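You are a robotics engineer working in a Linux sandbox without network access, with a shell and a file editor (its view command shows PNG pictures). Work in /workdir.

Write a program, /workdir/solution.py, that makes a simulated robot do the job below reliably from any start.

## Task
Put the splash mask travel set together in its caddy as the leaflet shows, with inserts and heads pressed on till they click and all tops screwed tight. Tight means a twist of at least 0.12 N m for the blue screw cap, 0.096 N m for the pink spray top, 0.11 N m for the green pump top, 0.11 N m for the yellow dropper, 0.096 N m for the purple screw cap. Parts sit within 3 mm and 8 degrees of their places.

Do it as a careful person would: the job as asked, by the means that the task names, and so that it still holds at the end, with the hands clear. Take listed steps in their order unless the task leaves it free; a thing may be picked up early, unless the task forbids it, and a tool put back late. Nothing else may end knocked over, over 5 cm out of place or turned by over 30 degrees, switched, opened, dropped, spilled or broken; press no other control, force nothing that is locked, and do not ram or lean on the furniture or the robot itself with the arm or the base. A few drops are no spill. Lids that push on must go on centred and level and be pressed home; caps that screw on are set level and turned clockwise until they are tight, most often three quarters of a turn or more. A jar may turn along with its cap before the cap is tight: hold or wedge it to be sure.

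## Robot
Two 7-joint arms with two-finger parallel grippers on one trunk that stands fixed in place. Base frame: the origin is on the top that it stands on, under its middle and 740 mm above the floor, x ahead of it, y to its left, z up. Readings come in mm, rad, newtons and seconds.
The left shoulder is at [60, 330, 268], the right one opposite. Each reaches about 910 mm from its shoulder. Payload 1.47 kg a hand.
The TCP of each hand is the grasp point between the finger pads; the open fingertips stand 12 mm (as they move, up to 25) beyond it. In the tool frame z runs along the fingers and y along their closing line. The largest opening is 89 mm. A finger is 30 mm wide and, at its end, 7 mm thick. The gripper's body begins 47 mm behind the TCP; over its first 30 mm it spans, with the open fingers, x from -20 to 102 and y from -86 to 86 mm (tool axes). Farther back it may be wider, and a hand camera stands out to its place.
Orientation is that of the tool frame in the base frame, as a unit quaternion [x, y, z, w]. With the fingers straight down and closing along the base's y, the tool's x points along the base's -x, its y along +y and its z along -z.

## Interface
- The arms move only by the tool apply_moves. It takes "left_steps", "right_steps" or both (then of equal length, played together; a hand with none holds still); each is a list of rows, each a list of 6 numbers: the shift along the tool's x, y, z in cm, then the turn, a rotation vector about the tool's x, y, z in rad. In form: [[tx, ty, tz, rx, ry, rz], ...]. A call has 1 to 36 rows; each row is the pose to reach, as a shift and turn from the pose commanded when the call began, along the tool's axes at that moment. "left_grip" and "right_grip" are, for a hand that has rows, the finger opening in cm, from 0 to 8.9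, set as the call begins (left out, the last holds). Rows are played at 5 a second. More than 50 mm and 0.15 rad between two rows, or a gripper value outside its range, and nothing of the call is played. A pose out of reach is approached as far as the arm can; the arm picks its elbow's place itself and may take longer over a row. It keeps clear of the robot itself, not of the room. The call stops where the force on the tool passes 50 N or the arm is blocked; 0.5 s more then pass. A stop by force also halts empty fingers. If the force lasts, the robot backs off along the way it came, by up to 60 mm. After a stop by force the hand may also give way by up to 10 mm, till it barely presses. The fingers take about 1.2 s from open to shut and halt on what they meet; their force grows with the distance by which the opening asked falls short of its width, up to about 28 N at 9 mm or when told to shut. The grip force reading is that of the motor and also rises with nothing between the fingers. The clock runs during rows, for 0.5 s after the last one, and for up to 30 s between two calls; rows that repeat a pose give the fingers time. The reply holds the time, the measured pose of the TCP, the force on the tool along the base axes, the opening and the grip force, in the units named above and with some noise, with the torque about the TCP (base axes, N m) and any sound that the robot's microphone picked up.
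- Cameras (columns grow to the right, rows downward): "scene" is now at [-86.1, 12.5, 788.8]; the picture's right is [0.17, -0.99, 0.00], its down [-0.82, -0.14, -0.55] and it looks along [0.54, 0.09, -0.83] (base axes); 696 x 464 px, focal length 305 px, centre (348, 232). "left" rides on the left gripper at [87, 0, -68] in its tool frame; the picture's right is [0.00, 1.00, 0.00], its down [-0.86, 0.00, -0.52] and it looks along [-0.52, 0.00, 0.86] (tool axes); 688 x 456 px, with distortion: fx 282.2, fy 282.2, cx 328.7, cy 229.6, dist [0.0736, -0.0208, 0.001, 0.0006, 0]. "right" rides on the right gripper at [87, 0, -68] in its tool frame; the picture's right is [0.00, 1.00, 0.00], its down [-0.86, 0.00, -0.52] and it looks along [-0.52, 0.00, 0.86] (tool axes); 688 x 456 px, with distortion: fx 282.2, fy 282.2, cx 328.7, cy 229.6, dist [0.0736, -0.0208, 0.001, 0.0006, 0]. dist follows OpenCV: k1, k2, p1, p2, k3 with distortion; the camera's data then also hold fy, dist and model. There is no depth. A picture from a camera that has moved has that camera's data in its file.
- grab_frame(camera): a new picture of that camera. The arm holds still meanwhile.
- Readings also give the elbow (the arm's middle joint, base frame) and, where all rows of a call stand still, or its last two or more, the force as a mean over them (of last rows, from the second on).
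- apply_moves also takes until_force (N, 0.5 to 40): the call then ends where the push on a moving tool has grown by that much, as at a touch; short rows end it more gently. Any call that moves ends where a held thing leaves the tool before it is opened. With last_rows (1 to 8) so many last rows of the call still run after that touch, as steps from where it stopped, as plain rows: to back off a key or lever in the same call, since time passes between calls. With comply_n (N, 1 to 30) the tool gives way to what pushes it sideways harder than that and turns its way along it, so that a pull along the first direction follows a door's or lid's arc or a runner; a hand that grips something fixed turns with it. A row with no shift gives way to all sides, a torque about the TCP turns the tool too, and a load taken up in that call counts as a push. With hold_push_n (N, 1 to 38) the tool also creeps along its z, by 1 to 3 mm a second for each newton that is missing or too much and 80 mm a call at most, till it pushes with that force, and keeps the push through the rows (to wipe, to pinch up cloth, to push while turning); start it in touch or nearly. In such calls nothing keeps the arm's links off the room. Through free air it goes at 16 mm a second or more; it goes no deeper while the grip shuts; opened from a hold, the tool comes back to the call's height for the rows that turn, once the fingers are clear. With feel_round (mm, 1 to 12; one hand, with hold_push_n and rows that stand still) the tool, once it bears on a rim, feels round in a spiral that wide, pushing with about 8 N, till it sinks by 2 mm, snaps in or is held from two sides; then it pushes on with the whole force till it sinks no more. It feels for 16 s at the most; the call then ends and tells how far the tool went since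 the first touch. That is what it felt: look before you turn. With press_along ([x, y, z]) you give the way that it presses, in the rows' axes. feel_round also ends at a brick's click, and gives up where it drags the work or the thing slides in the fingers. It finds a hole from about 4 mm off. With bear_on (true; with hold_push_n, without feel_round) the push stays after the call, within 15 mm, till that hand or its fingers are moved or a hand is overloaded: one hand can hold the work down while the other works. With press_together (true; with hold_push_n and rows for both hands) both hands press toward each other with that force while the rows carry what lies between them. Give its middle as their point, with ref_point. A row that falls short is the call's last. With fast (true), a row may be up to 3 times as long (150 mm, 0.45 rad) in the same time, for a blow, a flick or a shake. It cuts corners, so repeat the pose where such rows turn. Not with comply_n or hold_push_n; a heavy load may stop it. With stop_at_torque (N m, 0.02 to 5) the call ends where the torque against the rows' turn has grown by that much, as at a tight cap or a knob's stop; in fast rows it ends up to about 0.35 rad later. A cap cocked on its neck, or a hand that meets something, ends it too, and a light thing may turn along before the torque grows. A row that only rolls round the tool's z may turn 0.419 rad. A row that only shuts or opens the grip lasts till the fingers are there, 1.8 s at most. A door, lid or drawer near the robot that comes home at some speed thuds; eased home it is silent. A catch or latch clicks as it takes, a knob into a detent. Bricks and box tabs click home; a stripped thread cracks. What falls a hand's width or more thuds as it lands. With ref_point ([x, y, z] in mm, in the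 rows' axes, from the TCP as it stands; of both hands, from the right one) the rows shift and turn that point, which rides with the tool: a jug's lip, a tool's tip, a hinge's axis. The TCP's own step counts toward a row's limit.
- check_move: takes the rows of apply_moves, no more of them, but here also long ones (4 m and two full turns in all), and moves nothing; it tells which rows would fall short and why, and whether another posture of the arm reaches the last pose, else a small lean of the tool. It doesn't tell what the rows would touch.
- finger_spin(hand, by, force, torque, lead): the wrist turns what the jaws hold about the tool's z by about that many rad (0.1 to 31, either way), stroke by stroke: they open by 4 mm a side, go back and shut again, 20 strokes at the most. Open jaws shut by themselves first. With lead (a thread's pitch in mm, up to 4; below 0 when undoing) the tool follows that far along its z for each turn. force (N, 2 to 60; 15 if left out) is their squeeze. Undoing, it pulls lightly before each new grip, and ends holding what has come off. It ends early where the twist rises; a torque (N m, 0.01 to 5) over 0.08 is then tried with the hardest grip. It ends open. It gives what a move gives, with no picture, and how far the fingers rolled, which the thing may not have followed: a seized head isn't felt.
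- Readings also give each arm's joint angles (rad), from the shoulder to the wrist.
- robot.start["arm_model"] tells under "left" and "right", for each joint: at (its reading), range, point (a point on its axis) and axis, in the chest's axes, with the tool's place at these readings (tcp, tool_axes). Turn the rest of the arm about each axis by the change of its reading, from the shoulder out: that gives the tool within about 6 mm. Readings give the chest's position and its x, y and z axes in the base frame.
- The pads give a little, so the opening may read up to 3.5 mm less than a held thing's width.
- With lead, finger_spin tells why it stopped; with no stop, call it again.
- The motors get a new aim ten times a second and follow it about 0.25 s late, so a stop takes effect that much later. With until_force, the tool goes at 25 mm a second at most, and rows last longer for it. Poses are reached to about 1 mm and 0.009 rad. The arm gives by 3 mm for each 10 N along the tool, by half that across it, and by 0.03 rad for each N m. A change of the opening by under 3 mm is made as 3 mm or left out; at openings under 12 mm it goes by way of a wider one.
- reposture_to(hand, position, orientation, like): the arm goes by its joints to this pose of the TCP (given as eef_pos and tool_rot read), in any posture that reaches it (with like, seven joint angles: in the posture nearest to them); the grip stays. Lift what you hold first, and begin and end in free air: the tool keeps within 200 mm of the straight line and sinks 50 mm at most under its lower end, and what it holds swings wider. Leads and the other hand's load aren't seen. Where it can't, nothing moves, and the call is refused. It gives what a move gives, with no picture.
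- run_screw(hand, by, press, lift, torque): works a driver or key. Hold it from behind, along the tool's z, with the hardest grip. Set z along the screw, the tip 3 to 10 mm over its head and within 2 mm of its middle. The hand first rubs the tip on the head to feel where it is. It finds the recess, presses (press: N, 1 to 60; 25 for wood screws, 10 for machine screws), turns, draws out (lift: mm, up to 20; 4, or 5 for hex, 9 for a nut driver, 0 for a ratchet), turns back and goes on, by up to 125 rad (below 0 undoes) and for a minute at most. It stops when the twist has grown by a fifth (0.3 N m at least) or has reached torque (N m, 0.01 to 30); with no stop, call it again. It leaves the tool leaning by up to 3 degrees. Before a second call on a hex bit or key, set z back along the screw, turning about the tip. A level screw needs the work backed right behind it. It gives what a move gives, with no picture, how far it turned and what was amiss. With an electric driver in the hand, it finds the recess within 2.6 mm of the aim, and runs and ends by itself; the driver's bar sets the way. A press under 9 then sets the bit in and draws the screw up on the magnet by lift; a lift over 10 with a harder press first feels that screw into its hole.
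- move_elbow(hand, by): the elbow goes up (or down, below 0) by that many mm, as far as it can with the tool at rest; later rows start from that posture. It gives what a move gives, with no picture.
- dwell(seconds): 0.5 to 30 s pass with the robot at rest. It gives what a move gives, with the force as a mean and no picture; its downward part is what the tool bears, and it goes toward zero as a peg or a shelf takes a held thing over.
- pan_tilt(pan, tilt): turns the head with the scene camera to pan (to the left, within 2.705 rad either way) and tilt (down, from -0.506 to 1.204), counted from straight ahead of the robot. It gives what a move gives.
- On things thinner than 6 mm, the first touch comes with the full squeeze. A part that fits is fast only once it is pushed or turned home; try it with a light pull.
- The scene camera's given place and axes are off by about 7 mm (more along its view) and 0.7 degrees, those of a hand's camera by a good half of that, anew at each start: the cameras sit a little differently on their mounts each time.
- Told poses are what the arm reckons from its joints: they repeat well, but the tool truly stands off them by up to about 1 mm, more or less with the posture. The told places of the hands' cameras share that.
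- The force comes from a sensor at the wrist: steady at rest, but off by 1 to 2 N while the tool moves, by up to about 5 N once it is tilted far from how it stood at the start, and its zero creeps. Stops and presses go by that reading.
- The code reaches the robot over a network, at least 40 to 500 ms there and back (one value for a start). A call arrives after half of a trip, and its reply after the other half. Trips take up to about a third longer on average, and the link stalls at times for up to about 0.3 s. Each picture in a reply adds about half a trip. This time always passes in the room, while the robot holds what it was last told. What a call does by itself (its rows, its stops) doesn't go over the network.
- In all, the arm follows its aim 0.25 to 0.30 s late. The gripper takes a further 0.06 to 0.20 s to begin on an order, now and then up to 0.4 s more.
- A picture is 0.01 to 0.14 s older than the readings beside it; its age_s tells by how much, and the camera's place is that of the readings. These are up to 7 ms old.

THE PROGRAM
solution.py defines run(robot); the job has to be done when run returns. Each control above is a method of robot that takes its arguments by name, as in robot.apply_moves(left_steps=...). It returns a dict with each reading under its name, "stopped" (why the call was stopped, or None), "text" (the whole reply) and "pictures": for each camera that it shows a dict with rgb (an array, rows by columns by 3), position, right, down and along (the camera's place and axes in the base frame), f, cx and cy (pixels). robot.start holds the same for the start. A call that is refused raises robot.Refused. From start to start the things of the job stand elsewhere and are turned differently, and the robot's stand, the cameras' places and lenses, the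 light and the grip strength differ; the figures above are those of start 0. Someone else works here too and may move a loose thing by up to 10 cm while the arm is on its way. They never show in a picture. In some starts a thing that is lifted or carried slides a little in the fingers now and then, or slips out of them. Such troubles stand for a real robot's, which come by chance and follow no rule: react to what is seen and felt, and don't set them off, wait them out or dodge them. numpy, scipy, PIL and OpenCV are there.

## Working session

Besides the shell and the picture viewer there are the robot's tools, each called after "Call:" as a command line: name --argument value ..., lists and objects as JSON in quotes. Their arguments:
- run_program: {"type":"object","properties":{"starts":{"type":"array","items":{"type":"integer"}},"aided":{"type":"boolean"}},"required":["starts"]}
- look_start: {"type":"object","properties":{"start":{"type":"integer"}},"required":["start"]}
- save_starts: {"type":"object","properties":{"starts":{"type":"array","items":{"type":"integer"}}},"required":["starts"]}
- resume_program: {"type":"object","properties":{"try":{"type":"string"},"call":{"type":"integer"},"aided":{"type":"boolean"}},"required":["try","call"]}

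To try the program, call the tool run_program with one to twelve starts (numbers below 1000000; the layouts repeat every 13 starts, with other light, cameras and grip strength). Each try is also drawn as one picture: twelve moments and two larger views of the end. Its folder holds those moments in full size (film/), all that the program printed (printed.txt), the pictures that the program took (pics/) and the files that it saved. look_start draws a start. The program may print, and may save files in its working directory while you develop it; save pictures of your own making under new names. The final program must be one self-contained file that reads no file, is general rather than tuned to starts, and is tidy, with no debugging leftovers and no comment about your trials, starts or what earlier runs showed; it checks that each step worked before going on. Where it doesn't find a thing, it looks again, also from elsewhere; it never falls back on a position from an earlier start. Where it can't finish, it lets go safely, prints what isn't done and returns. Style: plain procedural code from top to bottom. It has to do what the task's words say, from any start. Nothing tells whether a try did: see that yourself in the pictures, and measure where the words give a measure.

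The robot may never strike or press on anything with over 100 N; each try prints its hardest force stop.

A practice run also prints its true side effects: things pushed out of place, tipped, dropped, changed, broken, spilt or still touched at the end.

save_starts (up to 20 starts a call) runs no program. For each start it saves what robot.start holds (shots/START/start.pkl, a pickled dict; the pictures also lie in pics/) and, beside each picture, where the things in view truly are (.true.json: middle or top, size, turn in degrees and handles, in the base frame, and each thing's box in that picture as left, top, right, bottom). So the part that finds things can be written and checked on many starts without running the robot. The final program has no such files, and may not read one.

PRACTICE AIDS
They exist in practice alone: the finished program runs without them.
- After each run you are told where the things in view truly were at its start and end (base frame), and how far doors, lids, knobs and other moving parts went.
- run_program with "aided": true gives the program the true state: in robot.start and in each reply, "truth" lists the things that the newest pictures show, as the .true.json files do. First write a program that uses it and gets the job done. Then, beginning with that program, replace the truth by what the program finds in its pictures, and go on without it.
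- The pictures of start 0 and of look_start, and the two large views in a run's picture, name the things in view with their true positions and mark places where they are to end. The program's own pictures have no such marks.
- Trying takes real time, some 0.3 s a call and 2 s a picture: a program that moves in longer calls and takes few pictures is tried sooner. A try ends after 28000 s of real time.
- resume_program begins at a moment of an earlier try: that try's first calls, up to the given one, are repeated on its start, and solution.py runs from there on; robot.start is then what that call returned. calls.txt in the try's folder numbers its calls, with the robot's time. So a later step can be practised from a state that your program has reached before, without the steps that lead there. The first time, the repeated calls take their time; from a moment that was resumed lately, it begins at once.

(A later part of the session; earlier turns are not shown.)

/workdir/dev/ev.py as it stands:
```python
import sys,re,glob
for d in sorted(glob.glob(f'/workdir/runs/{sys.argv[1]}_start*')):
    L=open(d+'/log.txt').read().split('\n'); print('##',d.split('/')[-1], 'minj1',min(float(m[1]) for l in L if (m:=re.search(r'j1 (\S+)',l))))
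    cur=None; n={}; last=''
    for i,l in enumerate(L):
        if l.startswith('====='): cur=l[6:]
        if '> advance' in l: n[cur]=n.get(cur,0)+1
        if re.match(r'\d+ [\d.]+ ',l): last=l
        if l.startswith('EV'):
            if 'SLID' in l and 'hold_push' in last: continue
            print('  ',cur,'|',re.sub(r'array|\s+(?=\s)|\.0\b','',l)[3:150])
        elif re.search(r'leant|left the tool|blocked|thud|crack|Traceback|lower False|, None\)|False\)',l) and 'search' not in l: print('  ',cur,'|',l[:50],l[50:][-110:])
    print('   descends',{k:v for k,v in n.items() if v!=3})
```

Call:
run_program --starts '[28,29,30,31,32,33,34,35]' --aided true

```text
start 28: the program ran to its end; ended at 703 s after 479 calls; force stops 0; side effects: none; picture: runs/018_start28/film.png
truly, at the start (base frame, mm): blue travel bottle middle [503.0, -150.0, 54.0], turned 90.0 degrees; pink travel bottle middle [383.0, -280.0, 51.0], turned 90.0 degrees; green travel bottle middle [503.0, -220.0, 51.0], turned 90.0 degrees; yellow travel bottle middle [383.0, -140.0, 41.0], turned 90.0 degrees; purple travel bottle middle [383.0, -210.0, 41.0], turned 90.0 degrees; small funnel middle [341.0, 382.0, 69.0], turned 90.0 degrees; cream spatula middle [407.0, 382.0, 84.0], turned 90.0 degrees; blue flow reducer middle [405.0, 222.0, 64.0], turned 90.0 degrees; yellow dropper wiper middle [405.0, 274.0, 64.0], turned 90.0 degrees; purple ball insert middle [405.0, 326.0, 67.0], turned 90.0 degrees; blue screw cap middle [508.0, 210.0, 22.0], turned 90.0 degrees; pink spray top middle [341.0, 222.0, 60.0], turned 90.0 degrees; green pump top middle [341.0, 274.0, 58.0], turned 90.0 degrees; yellow dropper middle [341.0, 326.0, 73.0], turned 90.0 degrees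; purple screw cap middle [508.0, 270.0, 25.0], turned 90.0 degrees; pink spray hood middle [508.0, 330.0, 21.0], turned 90.0 degrees
truly, at the end (base frame, mm): blue travel bottle middle [412.0, -35.0, 62.0], turned 88.0 degrees; pink travel bottle middle [412.0, 26.0, 59.0], turned 90.0 degrees; green travel bottle middle [412.0, 89.0, 59.0], turned 89.0 degrees; yellow travel bottle middle [474.0, -35.0, 49.0], turned 88.0 degrees; purple travel bottle middle [474.0, 27.0, 49.0], turned 88.0 degrees; small funnel middle [474.0, 88.0, 45.0], turned 101.0 degrees; cream spatula middle [443.0, 131.0, 60.0], turned 0.0 degrees; blue screw cap middle [412.0, -35.0, 108.0], turned 20.0 degrees; pink spray top middle [412.0, 26.0, 84.0], turned 27.0 degrees; green pump top middle [412.0, 89.0, 82.0], turned 138.0 degrees; yellow dropper middle [474.0, -35.0, 78.0], turned 81.0 degrees; purple screw cap middle [474.0, 27.0, 85.0], turned 31.0 degrees; pink spray hood middle [412.0, 26.0, 120.0], turned 90.0 degrees; white pump head middle [418.0, 90.0, 123.0], turned 93.0 degrees; travel set board middle [433.0, 40.0, 32.0], turned 90.0 degrees; travel caddy middle [443.0, 40.0, 24.0], turned 90.0 degrees
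The travel set is put together.

start 29: the program ran to its end; ended at 788 s after 445 calls; force stops 0; side effects: none; picture: runs/018_start29/film.png
truly, at the start (base frame, mm): blue travel bottle middle [503.0, -150.0, 54.0], turned 90.0 degrees; pink travel bottle middle [383.0, -280.0, 51.0], turned 90.0 degrees; green travel bottle middle [503.0, -220.0, 51.0], turned 90.0 degrees; yellow travel bottle middle [383.0, -140.0, 41.0], turned 90.0 degrees; purple travel bottle middle [383.0, -210.0, 41.0], turned 90.0 degrees; small funnel middle [341.0, 382.0, 69.0], turned 90.0 degrees; cream spatula middle [407.0, 382.0, 84.0], turned 90.0 degrees; blue flow reducer middle [405.0, 222.0, 64.0], turned 90.0 degrees; yellow dropper wiper middle [405.0, 274.0, 64.0], turned 90.0 degrees; purple ball insert middle [405.0, 326.0, 67.0], turned 90.0 degrees; blue screw cap middle [508.0, 210.0, 22.0], turned 90.0 degrees; pink spray top middle [341.0, 222.0, 60.0], turned 90.0 degrees; green pump top middle [341.0, 274.0, 58.0], turned 90.0 degrees; yellow dropper middle [341.0, 326.0, 73.0], turned 90.0 degrees; purple screw cap middle [508.0, 270.0, 25.0], turned 90.0 degrees; pink spray hood middle [508.0, 330.0, 21.0], turned 90.0 degrees
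truly, at the end (base frame, mm): blue travel bottle middle [412.0, -35.0, 62.0], turned 88.0 degrees; pink travel bottle middle [412.0, 27.0, 59.0], turned 89.0 degrees; green travel bottle middle [412.0, 89.0, 59.0], turned 89.0 degrees; yellow travel bottle middle [474.0, -35.0, 49.0], turned 88.0 degrees; purple travel bottle middle [474.0, 27.0, 49.0], turned 88.0 degrees; small funnel middle [474.0, 89.0, 45.0], turned 90.0 degrees; cream spatula middle [443.0, 130.0, 60.0], turned -180.0 degrees; blue screw cap middle [412.0, -35.0, 108.0], turned 15.0 degrees; pink spray top middle [412.0, 27.0, 84.0], turned 18.0 degrees; green pump top middle [412.0, 89.0, 82.0], turned 90.0 degrees; yellow dropper middle [474.0, -35.0, 78.0], turned 84.0 degrees; purple screw cap middle [474.0, 27.0, 85.0], turned 15.0 degrees; pink spray hood middle [412.0, 27.0, 120.0], turned 90.0 degrees; white pump head middle [419.0, 89.0, 123.0], turned 91.0 degrees; travel set board middle [433.0, 40.0, 32.0], turned 90.0 degrees; travel caddy middle [443.0, 40.0, 24.0], turned 90.0 degrees
The travel set is put together.

start 30: the program ran to its end; ended at 667 s after 432 calls; force stops 0; side effects: none; picture: runs/018_start30/film.png
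truly, at the start (base frame, mm): blue travel bottle middle [503.0, -150.0, 54.0], turned 90.0 degrees; pink travel bottle middle [383.0, -280.0, 51.0], turned 90.0 degrees; green travel bottle middle [503.0, -220.0, 51.0], turned 90.0 degrees; yellow travel bottle middle [383.0, -140.0, 41.0], turned 90.0 degrees; purple travel bottle middle [383.0, -210.0, 41.0], turned 90.0 degrees; small funnel middle [341.0, 382.0, 69.0], turned 90.0 degrees; cream spatula middle [407.0, 382.0, 84.0], turned 90.0 degrees; blue flow reducer middle [405.0, 222.0, 64.0], turned 90.0 degrees; yellow dropper wiper middle [405.0, 274.0, 64.0], turned 90.0 degrees; purple ball insert middle [405.0, 326.0, 67.0], turned 90.0 degrees; blue screw cap middle [508.0, 210.0, 22.0], turned 90.0 degrees; pink spray top middle [341.0, 222.0, 60.0], turned 90.0 degrees; green pump top middle [341.0, 274.0, 58.0], turned 90.0 degrees; yellow dropper middle [341.0, 326.0, 73.0], turned 90.0 degrees; purple screw cap middle [508.0, 270.0, 25.0], turned 90.0 degrees; pink spray hood middle [508.0, 330.0, 21.0], turned 90.0 degrees
truly, at the end (base frame, mm): blue travel bottle middle [412.0, -35.0, 62.0], turned 88.0 degrees; pink travel bottle middle [412.0, 27.0, 59.0], turned 90.0 degrees; green travel bottle middle [412.0, 89.0, 59.0], turned 89.0 degrees; yellow travel bottle middle [474.0, -35.0, 49.0], turned 88.0 degrees; purple travel bottle middle [474.0, 27.0, 49.0], turned 88.0 degrees; small funnel middle [474.0, 89.0, 45.0], turned 90.0 degrees; cream spatula middle [442.0, 129.0, 60.0], turned 180.0 degrees; blue screw cap middle [412.0, -35.0, 108.0], turned 21.0 degrees; pink spray top middle [412.0, 27.0, 84.0], turned 30.0 degrees; green pump top middle [412.0, 89.0, 82.0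], turned 93.0 degrees; yellow dropper middle [474.0, -35.0, 78.0], turned 81.0 degrees; purple screw cap middle [474.0, 27.0, 85.0], turned 32.0 degrees; pink spray hood middle [412.0, 27.0, 120.0], turned 90.0 degrees; white pump head middle [418.0, 89.0, 123.0], turned 91.0 degrees; travel set board middle [433.0, 40.0, 32.0], turned 90.0 degrees; travel caddy middle [443.0, 40.0, 24.0], turned 90.0 degrees
The travel set is put together.

start 31: the program ran to its end; ended at 815 s after 432 calls; force stops 0; side effects: none; picture: runs/018_start31/film.png
truly, at the start (base frame, mm): blue travel bottle middle [503.0, -150.0, 54.0], turned 90.0 degrees; pink travel bottle middle [383.0, -280.0, 51.0], turned 90.0 degrees; green travel bottle middle [503.0, -220.0, 51.0], turned 90.0 degrees; yellow travel bottle middle [383.0, -140.0, 41.0], turned 90.0 degrees; purple travel bottle middle [383.0, -210.0, 41.0], turned 90.0 degrees; small funnel middle [341.0, 382.0, 69.0], turned 90.0 degrees; cream spatula middle [407.0, 382.0, 84.0], turned 90.0 degrees; blue flow reducer middle [405.0, 222.0, 64.0], turned 90.0 degrees; yellow dropper wiper middle [405.0, 274.0, 64.0], turned 90.0 degrees; purple ball insert middle [405.0, 326.0, 67.0], turned 90.0 degrees; blue screw cap middle [508.0, 210.0, 22.0], turned 90.0 degrees; pink spray top middle [341.0, 222.0, 60.0], turned 90.0 degrees; green pump top middle [341.0, 274.0, 58.0], turned 90.0 degrees; yellow dropper middle [341.0, 326.0, 73.0], turned 90.0 degrees; purple screw cap middle [508.0, 270.0, 25.0], turned 90.0 degrees; pink spray hood middle [508.0, 330.0, 21.0], turned 90.0 degrees
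truly, at the end (base frame, mm): blue travel bottle middle [412.0, -35.0, 62.0], turned 88.0 degrees; pink travel bottle middle [412.0, 26.0, 59.0], turned 90.0 degrees; green travel bottle middle [411.0, 89.0, 59.0], turned 89.0 degrees; yellow travel bottle middle [474.0, -35.0, 49.0], turned 88.0 degrees; purple travel bottle middle [474.0, 27.0, 49.0], turned 88.0 degrees; small funnel middle [473.0, 89.0, 45.0], turned 90.0 degrees; cream spatula middle [442.0, 132.0, 60.0], turned -180.0 degrees; blue screw cap middle [412.0, -35.0, 108.0], turned 17.0 degrees; pink spray top middle [412.0, 26.0, 84.0], turned 10.0 degrees; green pump top middle [411.0, 89.0, 82.0], turned 81.0 degrees; yellow dropper middle [474.0, -35.0, 78.0], turned 81.0 degrees; purple screw cap middle [474.0, 27.0, 85.0], turned 29.0 degrees; pink spray hood middle [412.0, 26.0, 120.0], turned 90.0 degrees; white pump head middle [418.0, 90.0, 123.0], turned 94.0 degrees; travel set board middle [433.0, 40.0, 32.0], turned 90.0 degrees; travel caddy middle [443.0, 40.0, 24.0], turned 90.0 degrees
The travel set is put together.

start 32: the program ran to its end; ended at 978 s after 621 calls; force stops 0; side effects: none; picture: runs/018_start32/film.png
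truly, at the start (base frame, mm): blue travel bottle middle [503.0, -150.0, 54.0], turned 90.0 degrees; pink travel bottle middle [383.0, -280.0, 51.0], turned 90.0 degrees; green travel bottle middle [503.0, -220.0, 51.0], turned 90.0 degrees; yellow travel bottle middle [383.0, -140.0, 41.0], turned 90.0 degrees; purple travel bottle middle [383.0, -210.0, 41.0], turned 90.0 degrees; small funnel middle [341.0, 382.0, 69.0], turned 90.0 degrees; cream spatula middle [407.0, 382.0, 84.0], turned 90.0 degrees; blue flow reducer middle [405.0, 222.0, 64.0], turned 90.0 degrees; yellow dropper wiper middle [405.0, 274.0, 64.0], turned 90.0 degrees; purple ball insert middle [405.0, 326.0, 67.0], turned 90.0 degrees; blue screw cap middle [508.0, 210.0, 22.0], turned 90.0 degrees; pink spray top middle [341.0, 222.0, 60.0], turned 90.0 degrees; green pump top middle [341.0, 274.0, 58.0], turned 90.0 degrees; yellow dropper middle [341.0, 326.0, 73.0], turned 90.0 degrees; purple screw cap middle [508.0, 270.0, 25.0], turned 90.0 degrees; pink spray hood middle [508.0, 330.0, 21.0], turned 90.0 degrees
truly, at the end (base frame, mm): blue travel bottle middle [411.0, -35.0, 62.0], turned 88.0 degrees; pink travel bottle middle [412.0, 26.0, 59.0], turned 89.0 degrees; green travel bottle middle [412.0, 89.0, 59.0], turned 89.0 degrees; yellow travel bottle middle [473.0, -35.0, 49.0], turned 88.0 degrees; purple travel bottle middle [474.0, 27.0, 49.0], turned 88.0 degrees; small funnel middle [474.0, 89.0, 45.0], turned 90.0 degrees; cream spatula middle [442.0, 129.0, 60.0], turned 180.0 degrees; blue screw cap middle [411.0, -35.0, 108.0], turned -90.0 degrees; pink spray top middle [412.0, 26.0, 84.0], turned 27.0 degrees; green pump top middle [412.0, 89.0, 82.0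], turned 92.0 degrees; yellow dropper middle [473.0, -35.0, 78.0], turned 83.0 degrees; purple screw cap middle [474.0, 27.0, 85.0], turned 29.0 degrees; pink spray hood middle [412.0, 26.0, 120.0], turned 90.0 degrees; white pump head middle [418.0, 89.0, 123.0], turned 88.0 degrees; travel set board middle [433.0, 40.0, 32.0], turned 90.0 degrees; travel caddy middle [443.0, 40.0, 24.0], turned 90.0 degrees
The travel set is put together.

start 33: the program ran to its end; ended at 747 s after 427 calls; force stops 0; side effects: none; picture: runs/018_start33/film.png
truly, at the start (base frame, mm): blue travel bottle middle [503.0, -250.0, 54.0], turned 90.0 degrees; pink travel bottle middle [383.0, -380.0, 51.0], turned 90.0 degrees; green travel bottle middle [503.0, -320.0, 51.0], turned 90.0 degrees; yellow travel bottle middle [383.0, -240.0, 41.0], turned 90.0 degrees; purple travel bottle middle [383.0, -310.0, 41.0], turned 90.0 degrees; small funnel middle [341.0, 282.0, 69.0], turned 90.0 degrees; cream spatula middle [407.0, 282.0, 84.0], turned 90.0 degrees; blue flow reducer middle [405.0, 122.0, 64.0], turned 90.0 degrees; yellow dropper wiper middle [405.0, 174.0, 64.0], turned 90.0 degrees; purple ball insert middle [405.0, 226.0, 67.0], turned 90.0 degrees; blue screw cap middle [508.0, 110.0, 22.0], turned 90.0 degrees; pink spray top middle [341.0, 122.0, 60.0], turned 90.0 degrees; green pump top middle [341.0, 174.0, 58.0], turned 90.0 degrees; yellow dropper middle [341.0, 226.0, 73.0], turned 90.0 degrees; purple screw cap middle [508.0, 170.0, 25.0], turned 90.0 degrees; pink spray hood middle [508.0, 230.0, 21.0], turned 90.0 degrees
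truly, at the end (base frame, mm): blue travel bottle middle [412.0, -135.0, 62.0], turned 88.0 degrees; pink travel bottle middle [412.0, -73.0, 59.0], turned 89.0 degrees; green travel bottle middle [412.0, -11.0, 59.0], turned 88.0 degrees; yellow travel bottle middle [474.0, -135.0, 49.0], turned 88.0 degrees; purple travel bottle middle [474.0, -73.0, 49.0], turned 88.0 degrees; small funnel middle [474.0, -11.0, 45.0], turned 90.0 degrees; cream spatula middle [442.0, 32.0, 60.0], turned 0.0 degrees; blue screw cap middle [412.0, -135.0, 108.0], turned 8.0 degrees; pink spray top middle [412.0, -73.0, 84.0], turned 20.0 degrees; green pump top middle [412.0, -11.0, 82.0], turned -36.0 degrees; yellow dropper middle [474.0, -135.0, 78.0], turned 75.0 degrees; purple screw cap middle [474.0, -73.0, 85.0], turned 21.0 degrees; pink spray hood middle [412.0, -73.0, 120.0], turned 90.0 degrees; white pump head middle [418.0, -11.0, 123.0], turned 91.0 degrees; travel caddy middle [443.0, -60.0, 24.0], turned 90.0 degrees; travel set board middle [433.0, -60.0, 32.0], turned 90.0 degrees
The travel set is put together.

start 34: the program ran to its end; ended at 776 s after 490 calls; force stops 0; side effects: none; picture: runs/018_start34/film.png
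truly, at the start (base frame, mm): blue travel bottle middle [503.0, -150.0, 54.0], turned 90.0 degrees; pink travel bottle middle [383.0, -280.0, 51.0], turned 90.0 degrees; green travel bottle middle [503.0, -220.0, 51.0], turned 90.0 degrees; yellow travel bottle middle [383.0, -140.0, 41.0], turned 90.0 degrees; purple travel bottle middle [383.0, -210.0, 41.0], turned 90.0 degrees; small funnel middle [341.0, 382.0, 69.0], turned 90.0 degrees; cream spatula middle [407.0, 382.0, 84.0], turned 90.0 degrees; blue flow reducer middle [405.0, 222.0, 64.0], turned 90.0 degrees; yellow dropper wiper middle [405.0, 274.0, 64.0], turned 90.0 degrees; purple ball insert middle [405.0, 326.0, 67.0], turned 90.0 degrees; blue screw cap middle [508.0, 210.0, 22.0], turned 90.0 degrees; pink spray top middle [341.0, 222.0, 60.0], turned 90.0 degrees; green pump top middle [341.0, 274.0, 58.0], turned 90.0 degrees; yellow dropper middle [341.0, 326.0, 73.0], turned 90.0 degrees; purple screw cap middle [508.0, 270.0, 25.0], turned 90.0 degrees; pink spray hood middle [508.0, 330.0, 21.0], turned 90.0 degrees
truly, at the end (base frame, mm): blue travel bottle middle [412.0, -35.0, 62.0], turned 88.0 degrees; pink travel bottle middle [412.0, 26.0, 59.0], turned 90.0 degrees; green travel bottle middle [412.0, 88.0, 59.0], turned 89.0 degrees; yellow travel bottle middle [474.0, -35.0, 49.0], turned 87.0 degrees; purple travel bottle middle [474.0, 27.0, 49.0], turned 88.0 degrees; small funnel middle [474.0, 88.0, 45.0], turned 90.0 degrees; cream spatula middle [444.0, 130.0, 60.0], turned 0.0 degrees; blue screw cap middle [412.0, -35.0, 108.0], turned 16.0 degrees; pink spray top middle [412.0, 26.0, 84.0], turned 27.0 degrees; green pump top middle [412.0, 88.0, 82.0],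 turned -27.0 degrees; yellow dropper middle [474.0, -35.0, 78.0], turned 87.0 degrees; purple screw cap middle [474.0, 27.0, 85.0], turned 14.0 degrees; pink spray hood middle [412.0, 26.0, 120.0], turned 90.0 degrees; white pump head middle [418.0, 89.0, 123.0], turned 93.0 degrees; travel set board middle [433.0, 40.0, 32.0], turned 90.0 degrees; travel caddy middle [443.0, 40.0, 24.0], turned 90.0 degrees
The travel set is put together.

start 35: the program ran to its end; ended at 678 s after 424 calls; force stops 0; side effects: none; picture: runs/018_start35/film.png
truly, at the start (base frame, mm): blue travel bottle middle [503.0, -250.0, 54.0], turned 90.0 degrees; pink travel bottle middle [383.0, -380.0, 51.0], turned 90.0 degrees; green travel bottle middle [503.0, -320.0, 51.0], turned 90.0 degrees; yellow travel bottle middle [383.0, -240.0, 41.0], turned 90.0 degrees; purple travel bottle middle [383.0, -310.0, 41.0], turned 90.0 degrees; small funnel middle [341.0, 282.0, 69.0], turned 90.0 degrees; cream spatula middle [407.0, 282.0, 84.0], turned 90.0 degrees; blue flow reducer middle [405.0, 122.0, 64.0], turned 90.0 degrees; yellow dropper wiper middle [405.0, 174.0, 64.0], turned 90.0 degrees; purple ball insert middle [405.0, 226.0, 67.0], turned 90.0 degrees; blue screw cap middle [508.0, 110.0, 22.0], turned 90.0 degrees; pink spray top middle [341.0, 122.0, 60.0], turned 90.0 degrees; green pump top middle [341.0, 174.0, 58.0], turned 90.0 degrees; yellow dropper middle [341.0, 226.0, 73.0], turned 90.0 degrees; purple screw cap middle [508.0, 170.0, 25.0], turned 90.0 degrees; pink spray hood middle [508.0, 230.0, 21.0], turned 90.0 degrees
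truly, at the end (base frame, mm): blue travel bottle middle [412.0, -135.0, 62.0], turned 88.0 degrees; pink travel bottle middle [412.0, -74.0, 59.0], turned 89.0 degrees; green travel bottle middle [412.0, -11.0, 59.0], turned 88.0 degrees; yellow travel bottle middle [474.0, -135.0, 49.0], turned 88.0 degrees; purple travel bottle middle [474.0, -73.0, 49.0], turned 88.0 degrees; small funnel middle [474.0, -11.0, 45.0], turned 90.0 degrees; cream spatula middle [442.0, 29.0, 60.0], turned 180.0 degrees; blue screw cap middle [412.0, -135.0, 108.0], turned 14.0 degrees; pink spray top middle [412.0, -74.0, 84.0], turned 18.0 degrees; green pump top middle [412.0, -11.0, 82.0], turned 80.0 degrees; yellow dropper middle [474.0, -135.0, 78.0], turned 79.0 degrees; purple screw cap middle [474.0, -73.0, 85.0], turned 22.0 degrees; pink spray hood middle [412.0, -74.0, 120.0], turned 90.0 degrees; white pump head middle [419.0, -11.0, 123.0], turned 93.0 degrees; travel caddy middle [443.0, -60.0, 24.0], turned 90.0 degrees; travel set board middle [433.0, -60.0, 32.0], turned 90.0 degrees
The travel set is put together.
```

```bash
cd /workdir; rm -rf /tmp/src_018; cp -r src /tmp/src_018; python3 dev/ev.py 018 | cut -c1-230
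```

```text
## 018_start28 minj1 0.32
   purple ball insert | SLID 156 221.7 purple ball insert (([ 0.25, 0.37, 22.6 ]), 7) -> [-0.39 -1.99 21.99] tilt 0 at [474. 28. 85.] op 26
   descends {'green pump top': 10, 'purple screw cap': 4, 'yellow dropper': 4, 'blue screw cap': 4, 'spatula': 4}
## 018_start29 minj1 0.3
   yellow wiper | SLID 175 293.1 yellow dropper wiper (([-0.86, -0.45, 26. ]), 5) -> [ 0.39 -0.6 21.4 ] tilt 0 at [475. -36. 82.] op 28.1
   blue reducer | SLID 195 324 blue flow reducer (([-1.2 , -0.45, 25.6 ]), 6) -> [-0.74 -1.8 22.5 ] tilt 0 at [412. -35. 108.] op 31.3
   green pump top | SLID 211 355.6 green pump top (([-1.72, 0.1 , 33.5 ]), 0) -> [ 0.97 0.37 33. ] tilt 6 at [413. 88. 95.] op 29.9
   green pump top | SLID 216 364.7 green pump top (([ 0.97, 0.37, 33. ]), 6) -> [-1.96 -0.63 33.8 ] tilt 0 at [412. 89. 85.] op 29.9
   pink spray top | SLID 244 419 pink spray top (([-1. , -0.77, 31.9 ]), 0) -> [ 0.67 0.37 31.8 ] tilt 6 at [413. 26. 97.] op 28.1
   pink spray top | SLID 250 429.8 pink spray top (([ 0.67, 0.37, 31.8 ]), 6) -> [-0.87 -0.7 31.7 ] tilt 0 at [413. 27. 87.] op 28.1
   purple screw cap | SLID 280 488.2 purple screw cap (([-1.29, -0.49, 21.79]), 0) -> [-0. 0.07 21.9 ] tilt 6 at [475. 25. 105.] op 26.7
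   purple screw cap | SLID 284 496.9 purple screw cap (([-0. , 0.07, 21.9 ]), 6) -> [-0.9 -0.7 21.7] tilt 0 at [475. 27. 88.] op 26.7
   yellow dropper | SLID 313 555.1 yellow dropper (([-1.63, 0.06, 25.6 ]), 0) -> [-0.2 0.01 25.1 ] tilt 6 at [475. -37. 97.] op 28.7
   yellow dropper | SLID 315 560.9 yellow dropper (([-0.2 , 0.01, 25.1 ]), 6) -> [-1.23 -0.85 24.71] tilt 0 at [475. -36. 81.] op 28.7
   descends {'green pump top': 4, 'pink spray top': 4, 'purple screw cap': 4, 'blue screw cap': 4}
## 018_start30 minj1 0.29
   yellow wiper | SLID 172 254.3 yellow dropper wiper (([-0.15, -0.7 , 26.1 ]), 5) -> [ 0.54 -0.44 21.3 ] tilt 0 at [474. -36. 82.] op 28.1
   blue reducer | SLID 192 279.9 blue flow reducer (([ 0.6 , -0.39, 26. ]), 5) -> [ 1.01 -1.01 21.8 ] tilt 0 at [412. -35. 108.] op 31.2
   yellow dropper | MOVED 305 472.5 yellow travel bottle [474, -36, 49] -> [474. -36. 55.] yaw 90 tilt 1 L [473.5, -36.3, 113.9] R [400, -400.1, 280]
   yellow dropper | MOVED 305 472.5 yellow dropper wiper [474, -36, 82] -> [474. -37. 88.] yaw 90 tilt 1 L [473.5, -36.3, 113.9] R [400, -400.1, 280]
   yellow dropper | MOVED 308 475.4 yellow travel bottle [473, -36, 59] -> [474. -36. 49.] yaw 90 tilt 1 L [473.7, -35.8, 107.6] R [400, -400, 280]
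   yellow dropper | MOVED 308 475.4 yellow dropper wiper [474, -36, 92] -> [474. -36. 82.] yaw 90 tilt 1 L [473.7, -35.8, 107.6] R [400, -400, 280]
   descends {'green pump top': 4, 'pink spray top': 4, 'yellow dropper': 4}
## 018_start31 minj1 0.29
   yellow wiper | SLID 175 318.1 yellow dropper wiper (([-0.15, -0.5 , 26.7 ]), 1) -> [ 0.55 1.01 22.8 ] tilt 0 at [475. -36. 82.] op 28
   descends {}
## 018_start32 minj1 -0.7
   green bottle | SLID 53 93.7 green travel bottle (([-0.8 , 0.18, 31.2 ]), 0) -> [-0.77 0.77 35.5 ] tilt 0 at [412. 89. 59.] op 34
   blue screw cap | MOVED 318 516.6 blue screw cap [508, 210, 22] -> [541. 176. 22.] yaw 93 tilt 0 L [506.7, 209.6, 67.6] R [400.7, -399.1, 280.3]
   blue screw cap | MOVED 319 516.6 blue screw cap [541, 176, 22] -> [551. 167. 22.] yaw 93 tilt 1 L [506.7, 209.6, 67.6] R [400.7, -399.1, 280.3]
   blue screw cap | MOVED 320 518.1 blue screw cap [551, 167, 22] -> [562. 155. 22.] yaw 93 tilt 0 L [506.5, 210.1, 170.8] R [400.7, -399, 280.3]
   blue screw cap |   > pick ('blue screw cap', False) cpu0.1 
   blue screw cap | SLID 373 599.9 blue screw cap (([ 2.21, -0.75, 28.45]), 0) -> [ 1.79 -0.72 28.79] tilt 88 at [430. -9. 268.] op 32
   blue screw cap | MOVED 386 623.2 blue screw cap [430, -9, 268] -> [430. 0. 249.] yaw -176 tilt 177 L [400.2, 399.9, 279.6] R [430.3, 0.1, 269.7]
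   blue screw cap | MOVED 387 624.5 blue screw cap [430, 0, 249] -> [412. -35. 161.] yaw -176 tilt 177 L [400.2, 399.7, 279.6] R [412.6, -34.6, 181.8]
   blue screw cap | MOVED 389 629.9 blue screw cap [413, -34, 160] -> [413. -35. 140.] yaw 13 tilt 177 L [400.2, 399.7, 279.6] R [412.7, -34.8, 160.4]
   blue screw cap | MOVED 390 631.5 blue screw cap [413, -35, 140] -> [414. -35. 130.] yaw 13 tilt 177 L [400.2, 399.8, 279.6] R [414.2, -34.6, 151]
   blue screw cap |   > lower False cpu0.2 
   blue screw cap | MOVED 448 694.9 blue screw cap [415, -32, 130] -> [414. -33. 161.] yaw 13 tilt 178 L [400.2, 399.7, 279.6] R [414, -32.5, 181.9]
   blue screw cap |   > fit_part ('blue screw cap', False) cpu0.2 
   blue screw cap | 449 697.3 appl r [564.1, 162.1, 178.7] yaw-350.9 F  [0.0, -0.1, -1.2] Tz 0.01 op 32.0 j1 0.78 ex 268  ['the right upper arm leant on something, up to 9 N']
   blue screw cap | MOVED 449 697.3 blue screw cap [414, -33, 161] -> [564. 162. 158.] yaw 13 tilt 177 L [400.2, 399.8, 279.5] R [564.1, 162.1, 178.7]
   blue screw cap | REFUSED reposture_to {'hand': 'right', 'position': [565.4277245108171, 163.905956682432, 181.65272678794344], 'orientation': [0.9974639365965972, 0
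   blue screw cap | MOVED 451 705.1 blue screw cap [564, 162, 160] -> [564. 163. 22.] yaw 17 tilt 178 L [400.2, 399.8, 279.6] R [563.9, 163, 43.1]
   blue screw cap | SLID 506 791.2 blue screw cap (([ 0.61, -0.44, 29.71]), 180) -> [ 0.95 0.13 29.7 ] tilt 91 at [430. -10. 269.] op 30.8
   blue screw cap | MOVED 519 814.8 blue screw cap [431, -10, 269] -> [430. 0. 249.] yaw -104 tilt 2 L [399.9, 400.1, 279.7] R [429.7, -0.3, 270.2]
   blue screw cap | MOVED 520 816.1 blue screw cap [430, 0, 249] -> [413. -35. 162.] yaw -104 tilt 3 L [399.8, 399.9, 279.7] R [412.8, -35.2, 182.6]
   blue screw cap | MOVED 522 821.5 blue screw cap [412, -35, 161] -> [413. -35. 140.] yaw 84 tilt 2 L [399.9, 400, 279.7] R [412.7, -34.9, 160.4]
   blue screw cap | MOVED 523 823.4 blue screw cap [413, -35, 140] -> [413. -34. 112.] yaw 84 tilt 1 L [399.8, 400, 279.7] R [412.8, -34.4, 133.3]
   descends {'blue screw cap': 26}
## 018_start33 minj1 0.38
   descends {}
## 018_start34 minj1 0.28
   pink bottle | SLID 69 116.1 pink travel bottle (([-0.47, 0.5 , 31.4 ]), 1) -> [-0.43 0.3 34.9 ] tilt 0 at [ 383. -280. 182.] op 34
   yellow bottle | SLID 127 199.7 yellow travel bottle (([-0.41, -0.35, 22.1 ]), 0) -> [-0.34 -0.5 26.2 ] tilt 0 at [ 383. -139. 171.] op 34
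   yellow wiper |   > fit_part ('yellow wiper', False) cpu0.0 
   yellow wiper | SLID 181 276.8 yellow dropper wiper (([-0.43, -0.1 , 21.9 ]), 1) -> [ 0.25 -1.25 27.2 ] tilt 0 at [405. 274. 64.] op 28.1
   white pump head | SLID 428 688.1 white pump head (([-0.42, 0.48, 23.7 ]), 6) -> [-0.86 0.34 21.9 ] tilt 0 at [418. 89. 123.] op 40
   descends {'yellow wiper': 7}
## 018_start35 minj1 0.38
   descends {}
```

View /workdir/runs/018_start32/film.png

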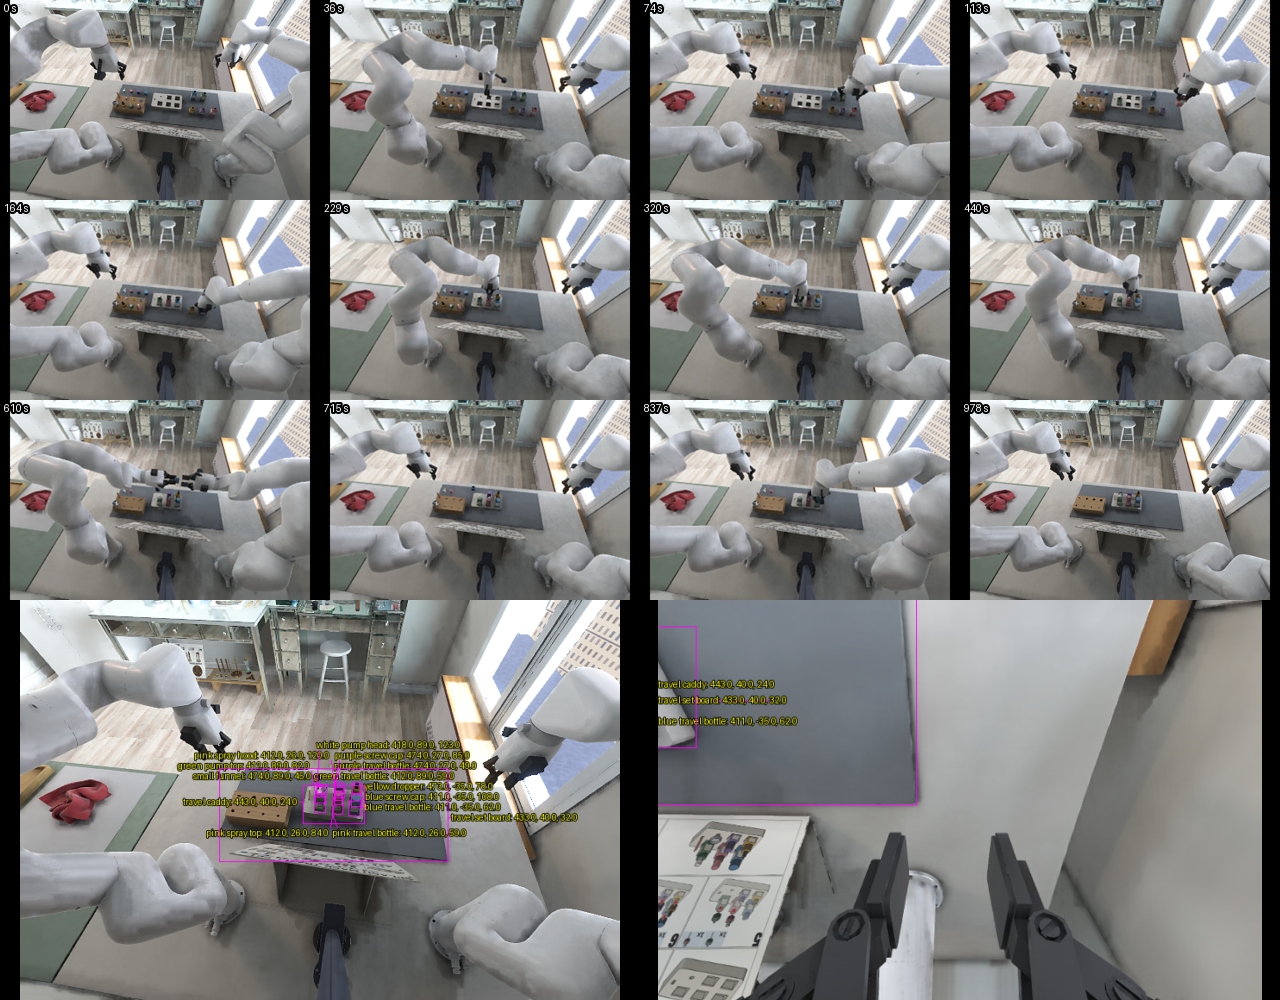

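```bash
cd /workdir && awk '/===== blue screw cap/{f=1} /===== white/{f=0} f' runs/018_start32/log.txt | grep -v "off aim\|> advance\|^EV MOVED\|^[0-9]* PIC" | sed -E 's/array//g; s/ +/ /g' | awk '{n=$1+0} !(n>392 && n<446)' | cut -c1-210 | head -130
```

```text
===== blue screw cap
 > choose_grip ((([ 0., 0., 11.]), ([180., 180., 0.]), 32), 'lean 0', 'room 29.1') cpu0.0
313 507.1 repo l [420.0, 209.3, 171.0] yaw-180.1 F [0.0, -0.8, -0.5] Tz 0.01 op 36.9 j1 0.76 ex 56 
 J left [0.761, -0.251, -0.426, 2.454, -0.127, 0.92, 0.424]
314 508.6 appl l [420.0, 209.5, 170.7] yaw-180.0 F [-0.6, -0.8, -0.6] Tz 0.01 op 68.0 j1 0.76 ex 56 {'left_grip': 6.8} 
 > match 0.46 [507. 208. 8.] [0. 0. 0.]
 > locate (np.True_, ([507.31, 209.45, 21.5 ]), ([0., 0., 0.]), 'true', ([508.0, 210.0, 22.0], 90.0, 0)) cpu0.0
 > choose_grip ((([ 0., 0., 11.]), ([180., 180., 0.]), 32), 'lean 0', 'room 29.0') cpu0.0
316 510.2 repo l [507.9, 209.8, 170.9] yaw-180.1 F [-0.7, -0.9, -0.2] Tz 0.0 op 68.0 j1 0.74 ex 122 
 J left [0.74, 0.052, -0.483, 2.159, 0.031, 0.937, 0.236]
317 511.7 appl l [507.6, 209.7, 170.9] yaw-180.1 F [-0.4, -0.8, -0.5] Tz 0.0 op 46.0 j1 0.74 ex 122 {'left_grip': 4.6} 
318 516.6 appl l [506.7, 209.6, 67.6] yaw-180.1 F [-0.5, -0.5, -0.6] Tz 0.0 op 46.0 j1 0.69 ex 167 {'until_force': 8} 
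 > match 0.0 [505.81 207.95 8. ] [0. 0. 0.]
 > locate (np.False_, ([507.31, 209.45, 21.5 ]), ([0., 0., 0.]), 'true', ([551.0, 167.0, 22.0], 93.0, 1)) cpu0.0
 > close_on None cpu0.0
320 518.1 appl l [506.5, 210.1, 170.8] yaw-180.1 F [-0.7, -0.8, -0.5] Tz -0.01 op 46.0 j1 0.71 ex 121 
 > pick ('blue screw cap', False) cpu0.1
321 519.4 appl l [507.2, 209.3, 240.9] yaw-180.1 F [-0.7, -0.8, -0.4] Tz -0.01 op 46.0 j1 0.70 ex 103 
322 521.1 repo l [400.0, 400.8, 279.8] yaw-179.8 F [-0.8, -0.7, -0.4] Tz 0.0 op 46.0 j1 0.74 ex -24 
 J left [0.742, -0.653, -0.74, 2.302, -0.431, 1.368, 0.209]
323 522.5 appl l [399.8, 400.0, 279.9] yaw-179.8 F [-0.7, -0.8, -0.5] Tz 0.0 op 88.8 j1 0.74 ex -23 {'left_grip': 8.9} 
324 524.8 appl r [400.0, -400.1, 280.3] yaw-180.1 F [0.0, -0.3, 0.3] Tz 0.01 op 88.4 j1 0.73 ex -24 {'right_grip': 8.9} 
325 526.2 repo l [378.8, 108.7, 279.9] yaw-180.2 F [-0.7, -1.0, -0.1] Tz -0.01 op 88.8 j1 0.96 ex 48 
 J left [0.956, -0.314, -0.304, 2.196, -0.106, 1.255, 0.696]
327 527.6 repo l [379.9, 270.2, 279.7] yaw-179.8 F [-0.6, -0.7, -0.4] Tz 0.0 op 88.8 j1 0.75 ex -16 
 J left [0.75, -0.593, -0.45, 2.372, -0.255, 1.323, 0.438]
329 529.2 repo l [380.0, 400.4, 280.6] yaw-179.9 F [-0.6, -0.8, -0.5] Tz 0.0 op 88.8 j1 0.74 ex -41 
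 J left [0.742, -0.74, -0.719, 2.342, -0.464, 1.417, 0.244]
331 530.5 repo l [400.5, 399.7, 280.0] yaw-180.0 F [-0.4, -0.6, -0.6] Tz 0.0 op 88.8 j1 0.75 ex -22 
 J left [0.75, -0.646, -0.744, 2.293, -0.428, 1.375, 0.206]
332 532.7 repo r [380.5, -111.2, 279.7] yaw-180.2 F [0.2, -0.3, -0.1] Tz 0.01 op 88.4 j1 0.94 ex 47 
 J right [0.941, -0.318, -0.3, 2.199, -0.096, 1.248, 0.688]
334 534.1 repo r [380.0, -272.3, 280.3] yaw-180.1 F [0.1, -0.3, 0.2] Tz 0.0 op 88.4 j1 0.74 ex -17 
 J right [0.737, -0.595, -0.447, 2.374, -0.25, 1.321, 0.424]
336 536.3 repo r [380.3, -400.1, 279.2] yaw-180.1 F [0.2, -0.2, -0.1] Tz 0.01 op 88.4 j1 0.74 ex -41 
 J right [0.742, -0.74, -0.719, 2.347, -0.468, 1.414, 0.246]
338 537.5 repo r [399.8, -399.8, 279.7] yaw-180.1 F [-0.2, 0.1, -0.1] Tz 0.0 op 88.4 j1 0.74 ex -23 
 J right [0.745, -0.649, -0.74, 2.299, -0.428, 1.372, 0.206]
339 540.1 repo l [519.5, 111.7, 280.2] yaw-179.8 F [-0.8, -0.6, -0.4] Tz 0.0 op 88.8 j1 0.84 ex 130 
 J left [0.843, 0.113, -0.422, 1.766, 0.047, 1.271, 0.415]
341 542.3 repo l [520.4, 269.0, 280.0] yaw-180.0 F [-0.1, -0.7, -0.3] Tz -0.01 op 88.8 j1 0.67 ex 100 
 J left [0.672, -0.052, -0.527, 1.943, -0.031, 1.244, 0.157]
343 543.9 repo l [519.8, 399.9, 279.7] yaw-179.9 F [-0.5, -0.6, -0.8] Tz 0.0 op 88.8 j1 0.72 ex 97 
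 J left [0.721, -0.066, -0.848, 1.941, -0.054, 1.244, -0.106]
345 545.7 repo l [399.8, 399.7, 279.8] yaw-180.2 F [-0.6, -0.4, -0.4] Tz -0.01 op 88.8 j1 0.74 ex -24 
 J left [0.742, -0.651, -0.738, 2.3, -0.429, 1.37, 0.202]
346 547.4 repo r [519.7, -108.4, 279.6] yaw-179.9 F [0.0, -0.2, -0.1] Tz 0.01 op 88.4 j1 0.85 ex 132 
 J right [0.852, 0.124, -0.426, 1.754, 0.047, 1.279, 0.414]
348 549.7 repo r [519.6, -268.9, 279.9] yaw-179.8 F [0.4, -0.1, 0.1] Tz 0.0 op 88.4 j1 0.68 ex 100 
 J right [0.679, -0.054, -0.534, 1.943, -0.03, 1.246, 0.152]
350 551.1 repo r [520.3, -399.5, 279.7] yaw-179.9 F [0.2, -0.1, 0.4] Tz 0.01 op 88.4 j1 0.74 ex 98 
 J right [0.742, -0.063, -0.869, 1.936, -0.047, 1.248, -0.113]
352 553.7 repo r [400.3, -399.7, 280.1] yaw-180.1 F [0.1, 0.0, -0.1] Tz 0.0 op 88.4 j1 0.74 ex -23 
 J right [0.744, -0.644, -0.74, 2.295, -0.424, 1.372, 0.204]
 > candidates [[561.0, 154.0, 30.0], [573.0, 91.0, 102.0], [574.5, 227.5, 118.0], [270.0, 130.0, 118.0]] cpu4.4
353 562.5 repo l [524.8, 136.3, 170.8] yaw-334.1 F [-0.6, -0.7, -0.3] Tz 0.0 op 88.8 j1 0.77 ex 147 
 J left [0.766, 0.185, -0.391, 1.998, 0.086, 0.976, -2.358]
355 565.3 repo l [577.9, 118.3, 170.8] yaw-244.4 F [-0.7, -0.8, -0.2] Tz 0.0 op 88.8 j1 0.83 ex 183 
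 J left [0.827, 0.389, -0.508, 1.754, 0.216, 1.051, -0.881]
357 568.1 repo l [597.2, 172.1, 170.8] yaw-154.3 F [-0.9, -0.7, -0.6] Tz 0.0 op 88.8 j1 0.78 ex 191 
 J left [0.775, 0.405, -0.567, 1.751, 0.246, 1.058, 0.569]
359 571.1 repo l [543.0, 190.9, 171.1] yaw-64.2 F [-0.4, -0.6, -0.6] Tz 0.0 op 88.8 j1 0.83 ex 149 
 J left [0.826, 0.194, -0.574, 2.009, 0.129, 0.967, 2.208]
 > fit_any_way (np.float64(0.59), ([561.34, 153.07, 23.99]), 'tilt 164', 'axis', ([ 0.07, -0.27, -0.96]), 'true', ([562.0, 155.0, 22.0], 93.0, 0)) cpu5.0
 > look_again (True, (([560.33, 156.66, 36.96]), 164)) cpu10.1
 > choose_grip ((([ 0. , -0. , 8.5]), ([90., 0., 0.]), np.float64(32.0)), 'lean 16', 'room 43.3') cpu0.1
361 579.3 repo l [473.8, 146.1, 171.1] yaw-172.5 F [-0.4, -0.3, -0.6] Tz 0.0 op 88.8 j1 0.79 ex 110 
 J left [0.785, 0.012, -0.368, 2.201, 0.005, 0.929, 0.545]
 > choose_grip ((([ 0. , -0. , 8.5]), ([90., 0., 0.]), np.float64(32.0)), 'lean 16', 'room 43.3') cpu0.2
363 581.2 repo l [549.8, 194.3, 171.2] yaw-172.5 F [-0.7, -0.6, -0.5] Tz 0.04 op 88.8 j1 0.81 ex 140 
 J left [0.808, 0.14, -0.644, 2.117, 0.459, 0.84, 0.003]
364 582.8 appl l [549.5, 194.1, 171.1] yaw-172.5 F [-0.8, -0.7, -0.5] Tz 0.04 op 46.4 j1 0.81 ex 139 {'left_grip': np.float64(4.6)} 
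365 587.9 appl l [557.9, 165.9, 68.2] yaw-172.5 F [-0.7, -1.1, -0.4] Tz 0.05 op 46.4 j1 0.74 ex 191 {'until_force': 8} 
 > match 0.41 [561.83 156.66 36.96] [109.99 124.39 -12.7 ]
 > locate (np.True_, ([560.56, 153.81, 20.69]), ([118.34, 134.06, -5.99]), 'true', ([562.0, 155.0, 22.0], 93.0, 0)) cpu0.1
367 589.5 appl l [562.2, 156.2, 62.2] yaw-172.9 F [-0.6, -0.9, -0.6] Tz 0.0 op 46.4 j1 0.87 ex 201 
368 590.8 appl l [560.9, 155.9, 50.6] yaw-172.9 F [-0.6, -0.5, -0.2] Tz 0.0 op 46.4 j1 0.86 ex 204 {'until_force': 8} 
369 592.0 appl l [560.7, 155.8, 50.5] yaw-172.9 F [-0.8, -0.8, 0.0] Tz 0.0 op 32.0 j1 0.86 ex 204 {'left_grip': 0.0} 
 held blue screw cap [ 2.21 -0.75 28.45] tilt 0 yaw 93.0
 > close_on (([ 0. , -0. , 8.29]), ([90., 0., 0.]), np.float64(32.0)) cpu0.1
370 594.2 appl l [565.0, 163.6, 181.8] yaw-172.9 F [-0.9, -0.5, -0.6] Tz 0.0 op 32.0 j1 0.91 ex 166 
 > pick ('blue screw cap', True) cpu0.5
371 595.5 appl l [565.4, 164.1, 269.3] yaw-172.9 F [-0.8, -0.8, -0.8] Tz 0.0 op 32.0 j1 0.90 ex 155 
372 597.2 appl l [430.3, 19.6, 270.2] yaw-172.8 F [-0.5, -0.8, -0.4] Tz 0.0 op 32.0 j1 1.16 ex 102 
373 599.9 repo l [430.7, 19.8, 269.7] yaw-329.0 F [-0.9, -1.8, 0.4] Tz 0.13 op 32.0 j1 0.99 ex 121 
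 J left [0.988, 0.059, -0.805, 2.459, 1.747, 1.496, 0.642]
EV SLID 373 599.9 blue screw cap (([ 2.21, -0.75, 28.45]), 0) -> [ 1.79 -0.72 28.79] tilt 88 at [430. -9. 268.] op 32.0
 > choose_take (([ 0., 0., 11.]), ([ -0., 180., 0.]), 32) cpu0.5
374 603.4 repo r [391.2, -128.3, 270.4] yaw-179.8 F [0.4, -0.2, -0.1] Tz 0.1 op 88.4 j1 0.90 ex 80 
 J right [0.904, -0.18, -1.033, 2.604, 1.377, 1.517, -0.923]
376 604.7 appl r [431.0, -128.1, 269.9] yaw-179.8 F [0.4, -0.1, -0.2] Tz 0.1 op 88.4 j1 0.93 ex 123 
 > match 0.45 [430.72 -1.06 269.75] [ 0.38 -126.97 127.35]
 > locate (np.True_, ([431.23, -14.35, 268.11]), ([ 0.7 , -127.21, 127.13]), 'true', ([430.0, -9.0, 268.0], 177.0, 88)) cpu0.0
377 606.4 appl r [431.0, -128.0, 269.7] yaw-179.9 F [0.4, -0.2, -0.3] Tz 0.11 op 46.0 j1 0.93 ex 123 {'right_grip': 4.6} 
378 609.9 appl r [431.7, -60.2, 267.7] yaw-179.8 F [0.3, -0.4, -0.3] Tz 0.08 op 46.0 j1 1.01 ex 121 {'until_force': 8} 
 > match 0.54 [432.69 2.15 268.12] [ 0.7 -127.21 127.13]
 > locate (np.True_, ([429.57, -7.35, 268.49]), ([ 0.27, -129.29, 124.68]), 'true', ([430.0, -9.0, 268.0], 176.0, 88)) cpu0.1
380 611.2 appl r [430.0, -48.5, 267.0] yaw-180.1 F [0.6, -0.2, 0.8] Tz 0.12 op 46.0 j1 1.02 ex 127 
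381 612.8 appl r [429.2, -29.6, 267.5] yaw-180.1 F [0.7, -0.3, -0.3] Tz 0.15 op 46.0 j1 1.04 ex 126 {'until_force': 8} 
382 614.2 appl r [430.0, -29.5, 267.3] yaw-180.1 F [0.6, -0.5, -0.3] Tz 0.16 op 32.0 j1 1.04 ex 127 {'right_grip': 0.0} 
 held blue screw cap [-0.03 0.11 20.51] tilt 88 yaw 177.0
 > close_on (([-0. , 0. , 11.02]), ([ -0., 180., 0.]), 32) cpu0.1
383 615.5 appl l [430.5, 19.7, 269.6] yaw-180.0 F [-0.8, -1.6, 0.5] Tz 0.1 op 48.0 j1 0.99 ex 121 {'left_grip': np.float64(4.8)} 
384 616.8 appl l [429.7, 119.9, 269.2] yaw-180.0 F [-0.8, -1.7, 0.4] Tz 0.11 op 48.0 j1 0.81 ex 121 
385 619.9 repo l [400.2, 399.8, 279.7] yaw-179.9 F [-0.7, -0.6, -0.9] Tz -0.01 op 48.0 j1 0.84 ex -20 
 J left [0.843, -0.707, -0.801, 2.292, -0.489, 1.407, 0.265]
386 623.2 repo r [430.3, 0.1, 269.7] yaw-180.0 F [0.0, -0.2, -0.3] Tz 0.01 op 32.0 j1 1.11 ex 109 
 J right [1.11, 0.072, -0.398, 1.843, 0.035, 1.236, 0.702]
 > hand_over ('right', np.True_) cpu0.8
387 624.5 appl r [412.6, -34.6, 181.8] yaw-180.0 F [0.3, 0.1, -0.2] Tz 0.02 op 32.0 j1 1.08 ex 103 
388 629.0 repo r [412.8, -34.4, 181.3] yaw-351.1 F [0.2, 0.0, -0.1] Tz 0.01 op 32.0 j1 0.95 ex 104 
 J right [0.949, 0.019, -0.253, 2.161, 0.007, 0.958, -2.606]
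389 629.9 appl r [412.7, -34.8, 160.4] yaw-351.2 F [0.1, -0.2, 0.0] Tz 0.0 op 32.0 j1 0.94 ex 109 
390 631.5 appl r [414.2, -34.6, 151.0] yaw-351.2 F [0.1, -0.2, 1.1] Tz 0.01 op 32.0 j1 0.94 ex 112 {'until_force': 8} ["the commanded pose now lies on the row's line, as far along as the tool got"]
391 632.7 appl r [414.0, -33.8, 150.9] yaw-351.2 F [0.1, -0.1, 1.1] Tz 0.0 op 32.0 j1 0.93 ex 112 {'until_force': 8} ["the commanded pose now lies on the row's line, as far along as the tool got"]
392 633.6 appl r [413.1, -35.0, 152.8] yaw-351.2 F [0.3, 0.0, -0.1] Tz 0.0 op 32.0 j1 0.93 ex 111 
446 692.6 appl r [414.9, -32.0, 150.7] yaw-351.2 F [0.0, 0.2, 1.3] Tz 0.01 op 32.0 j1 0.83 ex 114 {'until_force': 8} ["the commanded pose now lies on the row's line, as far along as the tool got"]
447 693.9 appl r [415.2, -32.2, 150.7] yaw-351.3 F [0.4, 0.0, 1.3] Tz 0.01 op 32.0 j1 0.83 ex 114 {'until_force': 8} ["the commanded pose now lies on the row's line, as far along as the tool got"]
 > lower False cpu0.2
448 694.9 appl r [414.0, -32.5, 181.9] yaw-351.3 F [0.1, -0.3, -0.2] Tz 0.0 op 32.0 j1 0.82 ex 105 
 > fit_part ('blue screw cap', False) cpu0.2
449 697.3 appl r [564.1, 162.1, 178.7] yaw-350.9 F [0.0, -0.1, -1.2] Tz 0.01 op 32.0 j1 0.78 ex 268 ['the right upper arm leant on something, up to 9 N']
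EV REFUSED reposture_to {'hand': 'right', 'position': [565.4277245108171, 163.905956682432, 181.65272678794344], 'orientation': [0.9974639365965972, 0.06210916520954396, -0.017002865689329235, 0.030315826634680
450 698.5 appl r [564.1, 162.4, 180.4] yaw-347.3 F [0.1, -0.2, -0.1] Tz 0.0 op 32.0 j1 0.78 ex 267 [' arm can: row 1 (row 1: the arm is stretched; short by 2.0 mm and 0.07 rad)']
451 705.1 appl r [563.9, 163.0, 43.1] yaw-347.3 F [0.1, -0.5, 0.9] Tz 0.0 op 32.0 j1 0.76 ex 264 {'until_force': 8} ["the commanded pose now lies on the row's line, as far along as the tool got"]
452 706.4 appl r [564.4, 163.5, 42.9] yaw-347.3 F [0.2, -0.2, 1.1] Tz 0.0 op 32.0 j1 0.76 ex 265 {'until_force': 8} ["the commanded pose now lies on the row's line, as far along as the tool got"]
453 707.4 appl r [563.4, 162.4, 42.8] yaw-347.3 F [0.4, -0.2, 0.0] Tz 0.01 op 39.6 j1 0.76 ex 264 {'right_grip': np.float64(4.0)} 
454 709.2 appl r [562.7, 161.6, 186.6] yaw-347.4 F [0.4, 0.1, -0.1] Tz 0.0 op 39.6 j1 0.76 ex 266 [' arm can: row 5 (row 5: the arm is stretched; short by 35.0 mm and 0.0 rad)']
 > put_down cpu0.1
455 710.6 appl l [400.2, 399.7, 279.5] yaw-179.9 F [-0.8, -0.5, -0.8] Tz -0.01 op 88.4 j1 0.84 ex -20 {'left_grip': 8.9} 
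```

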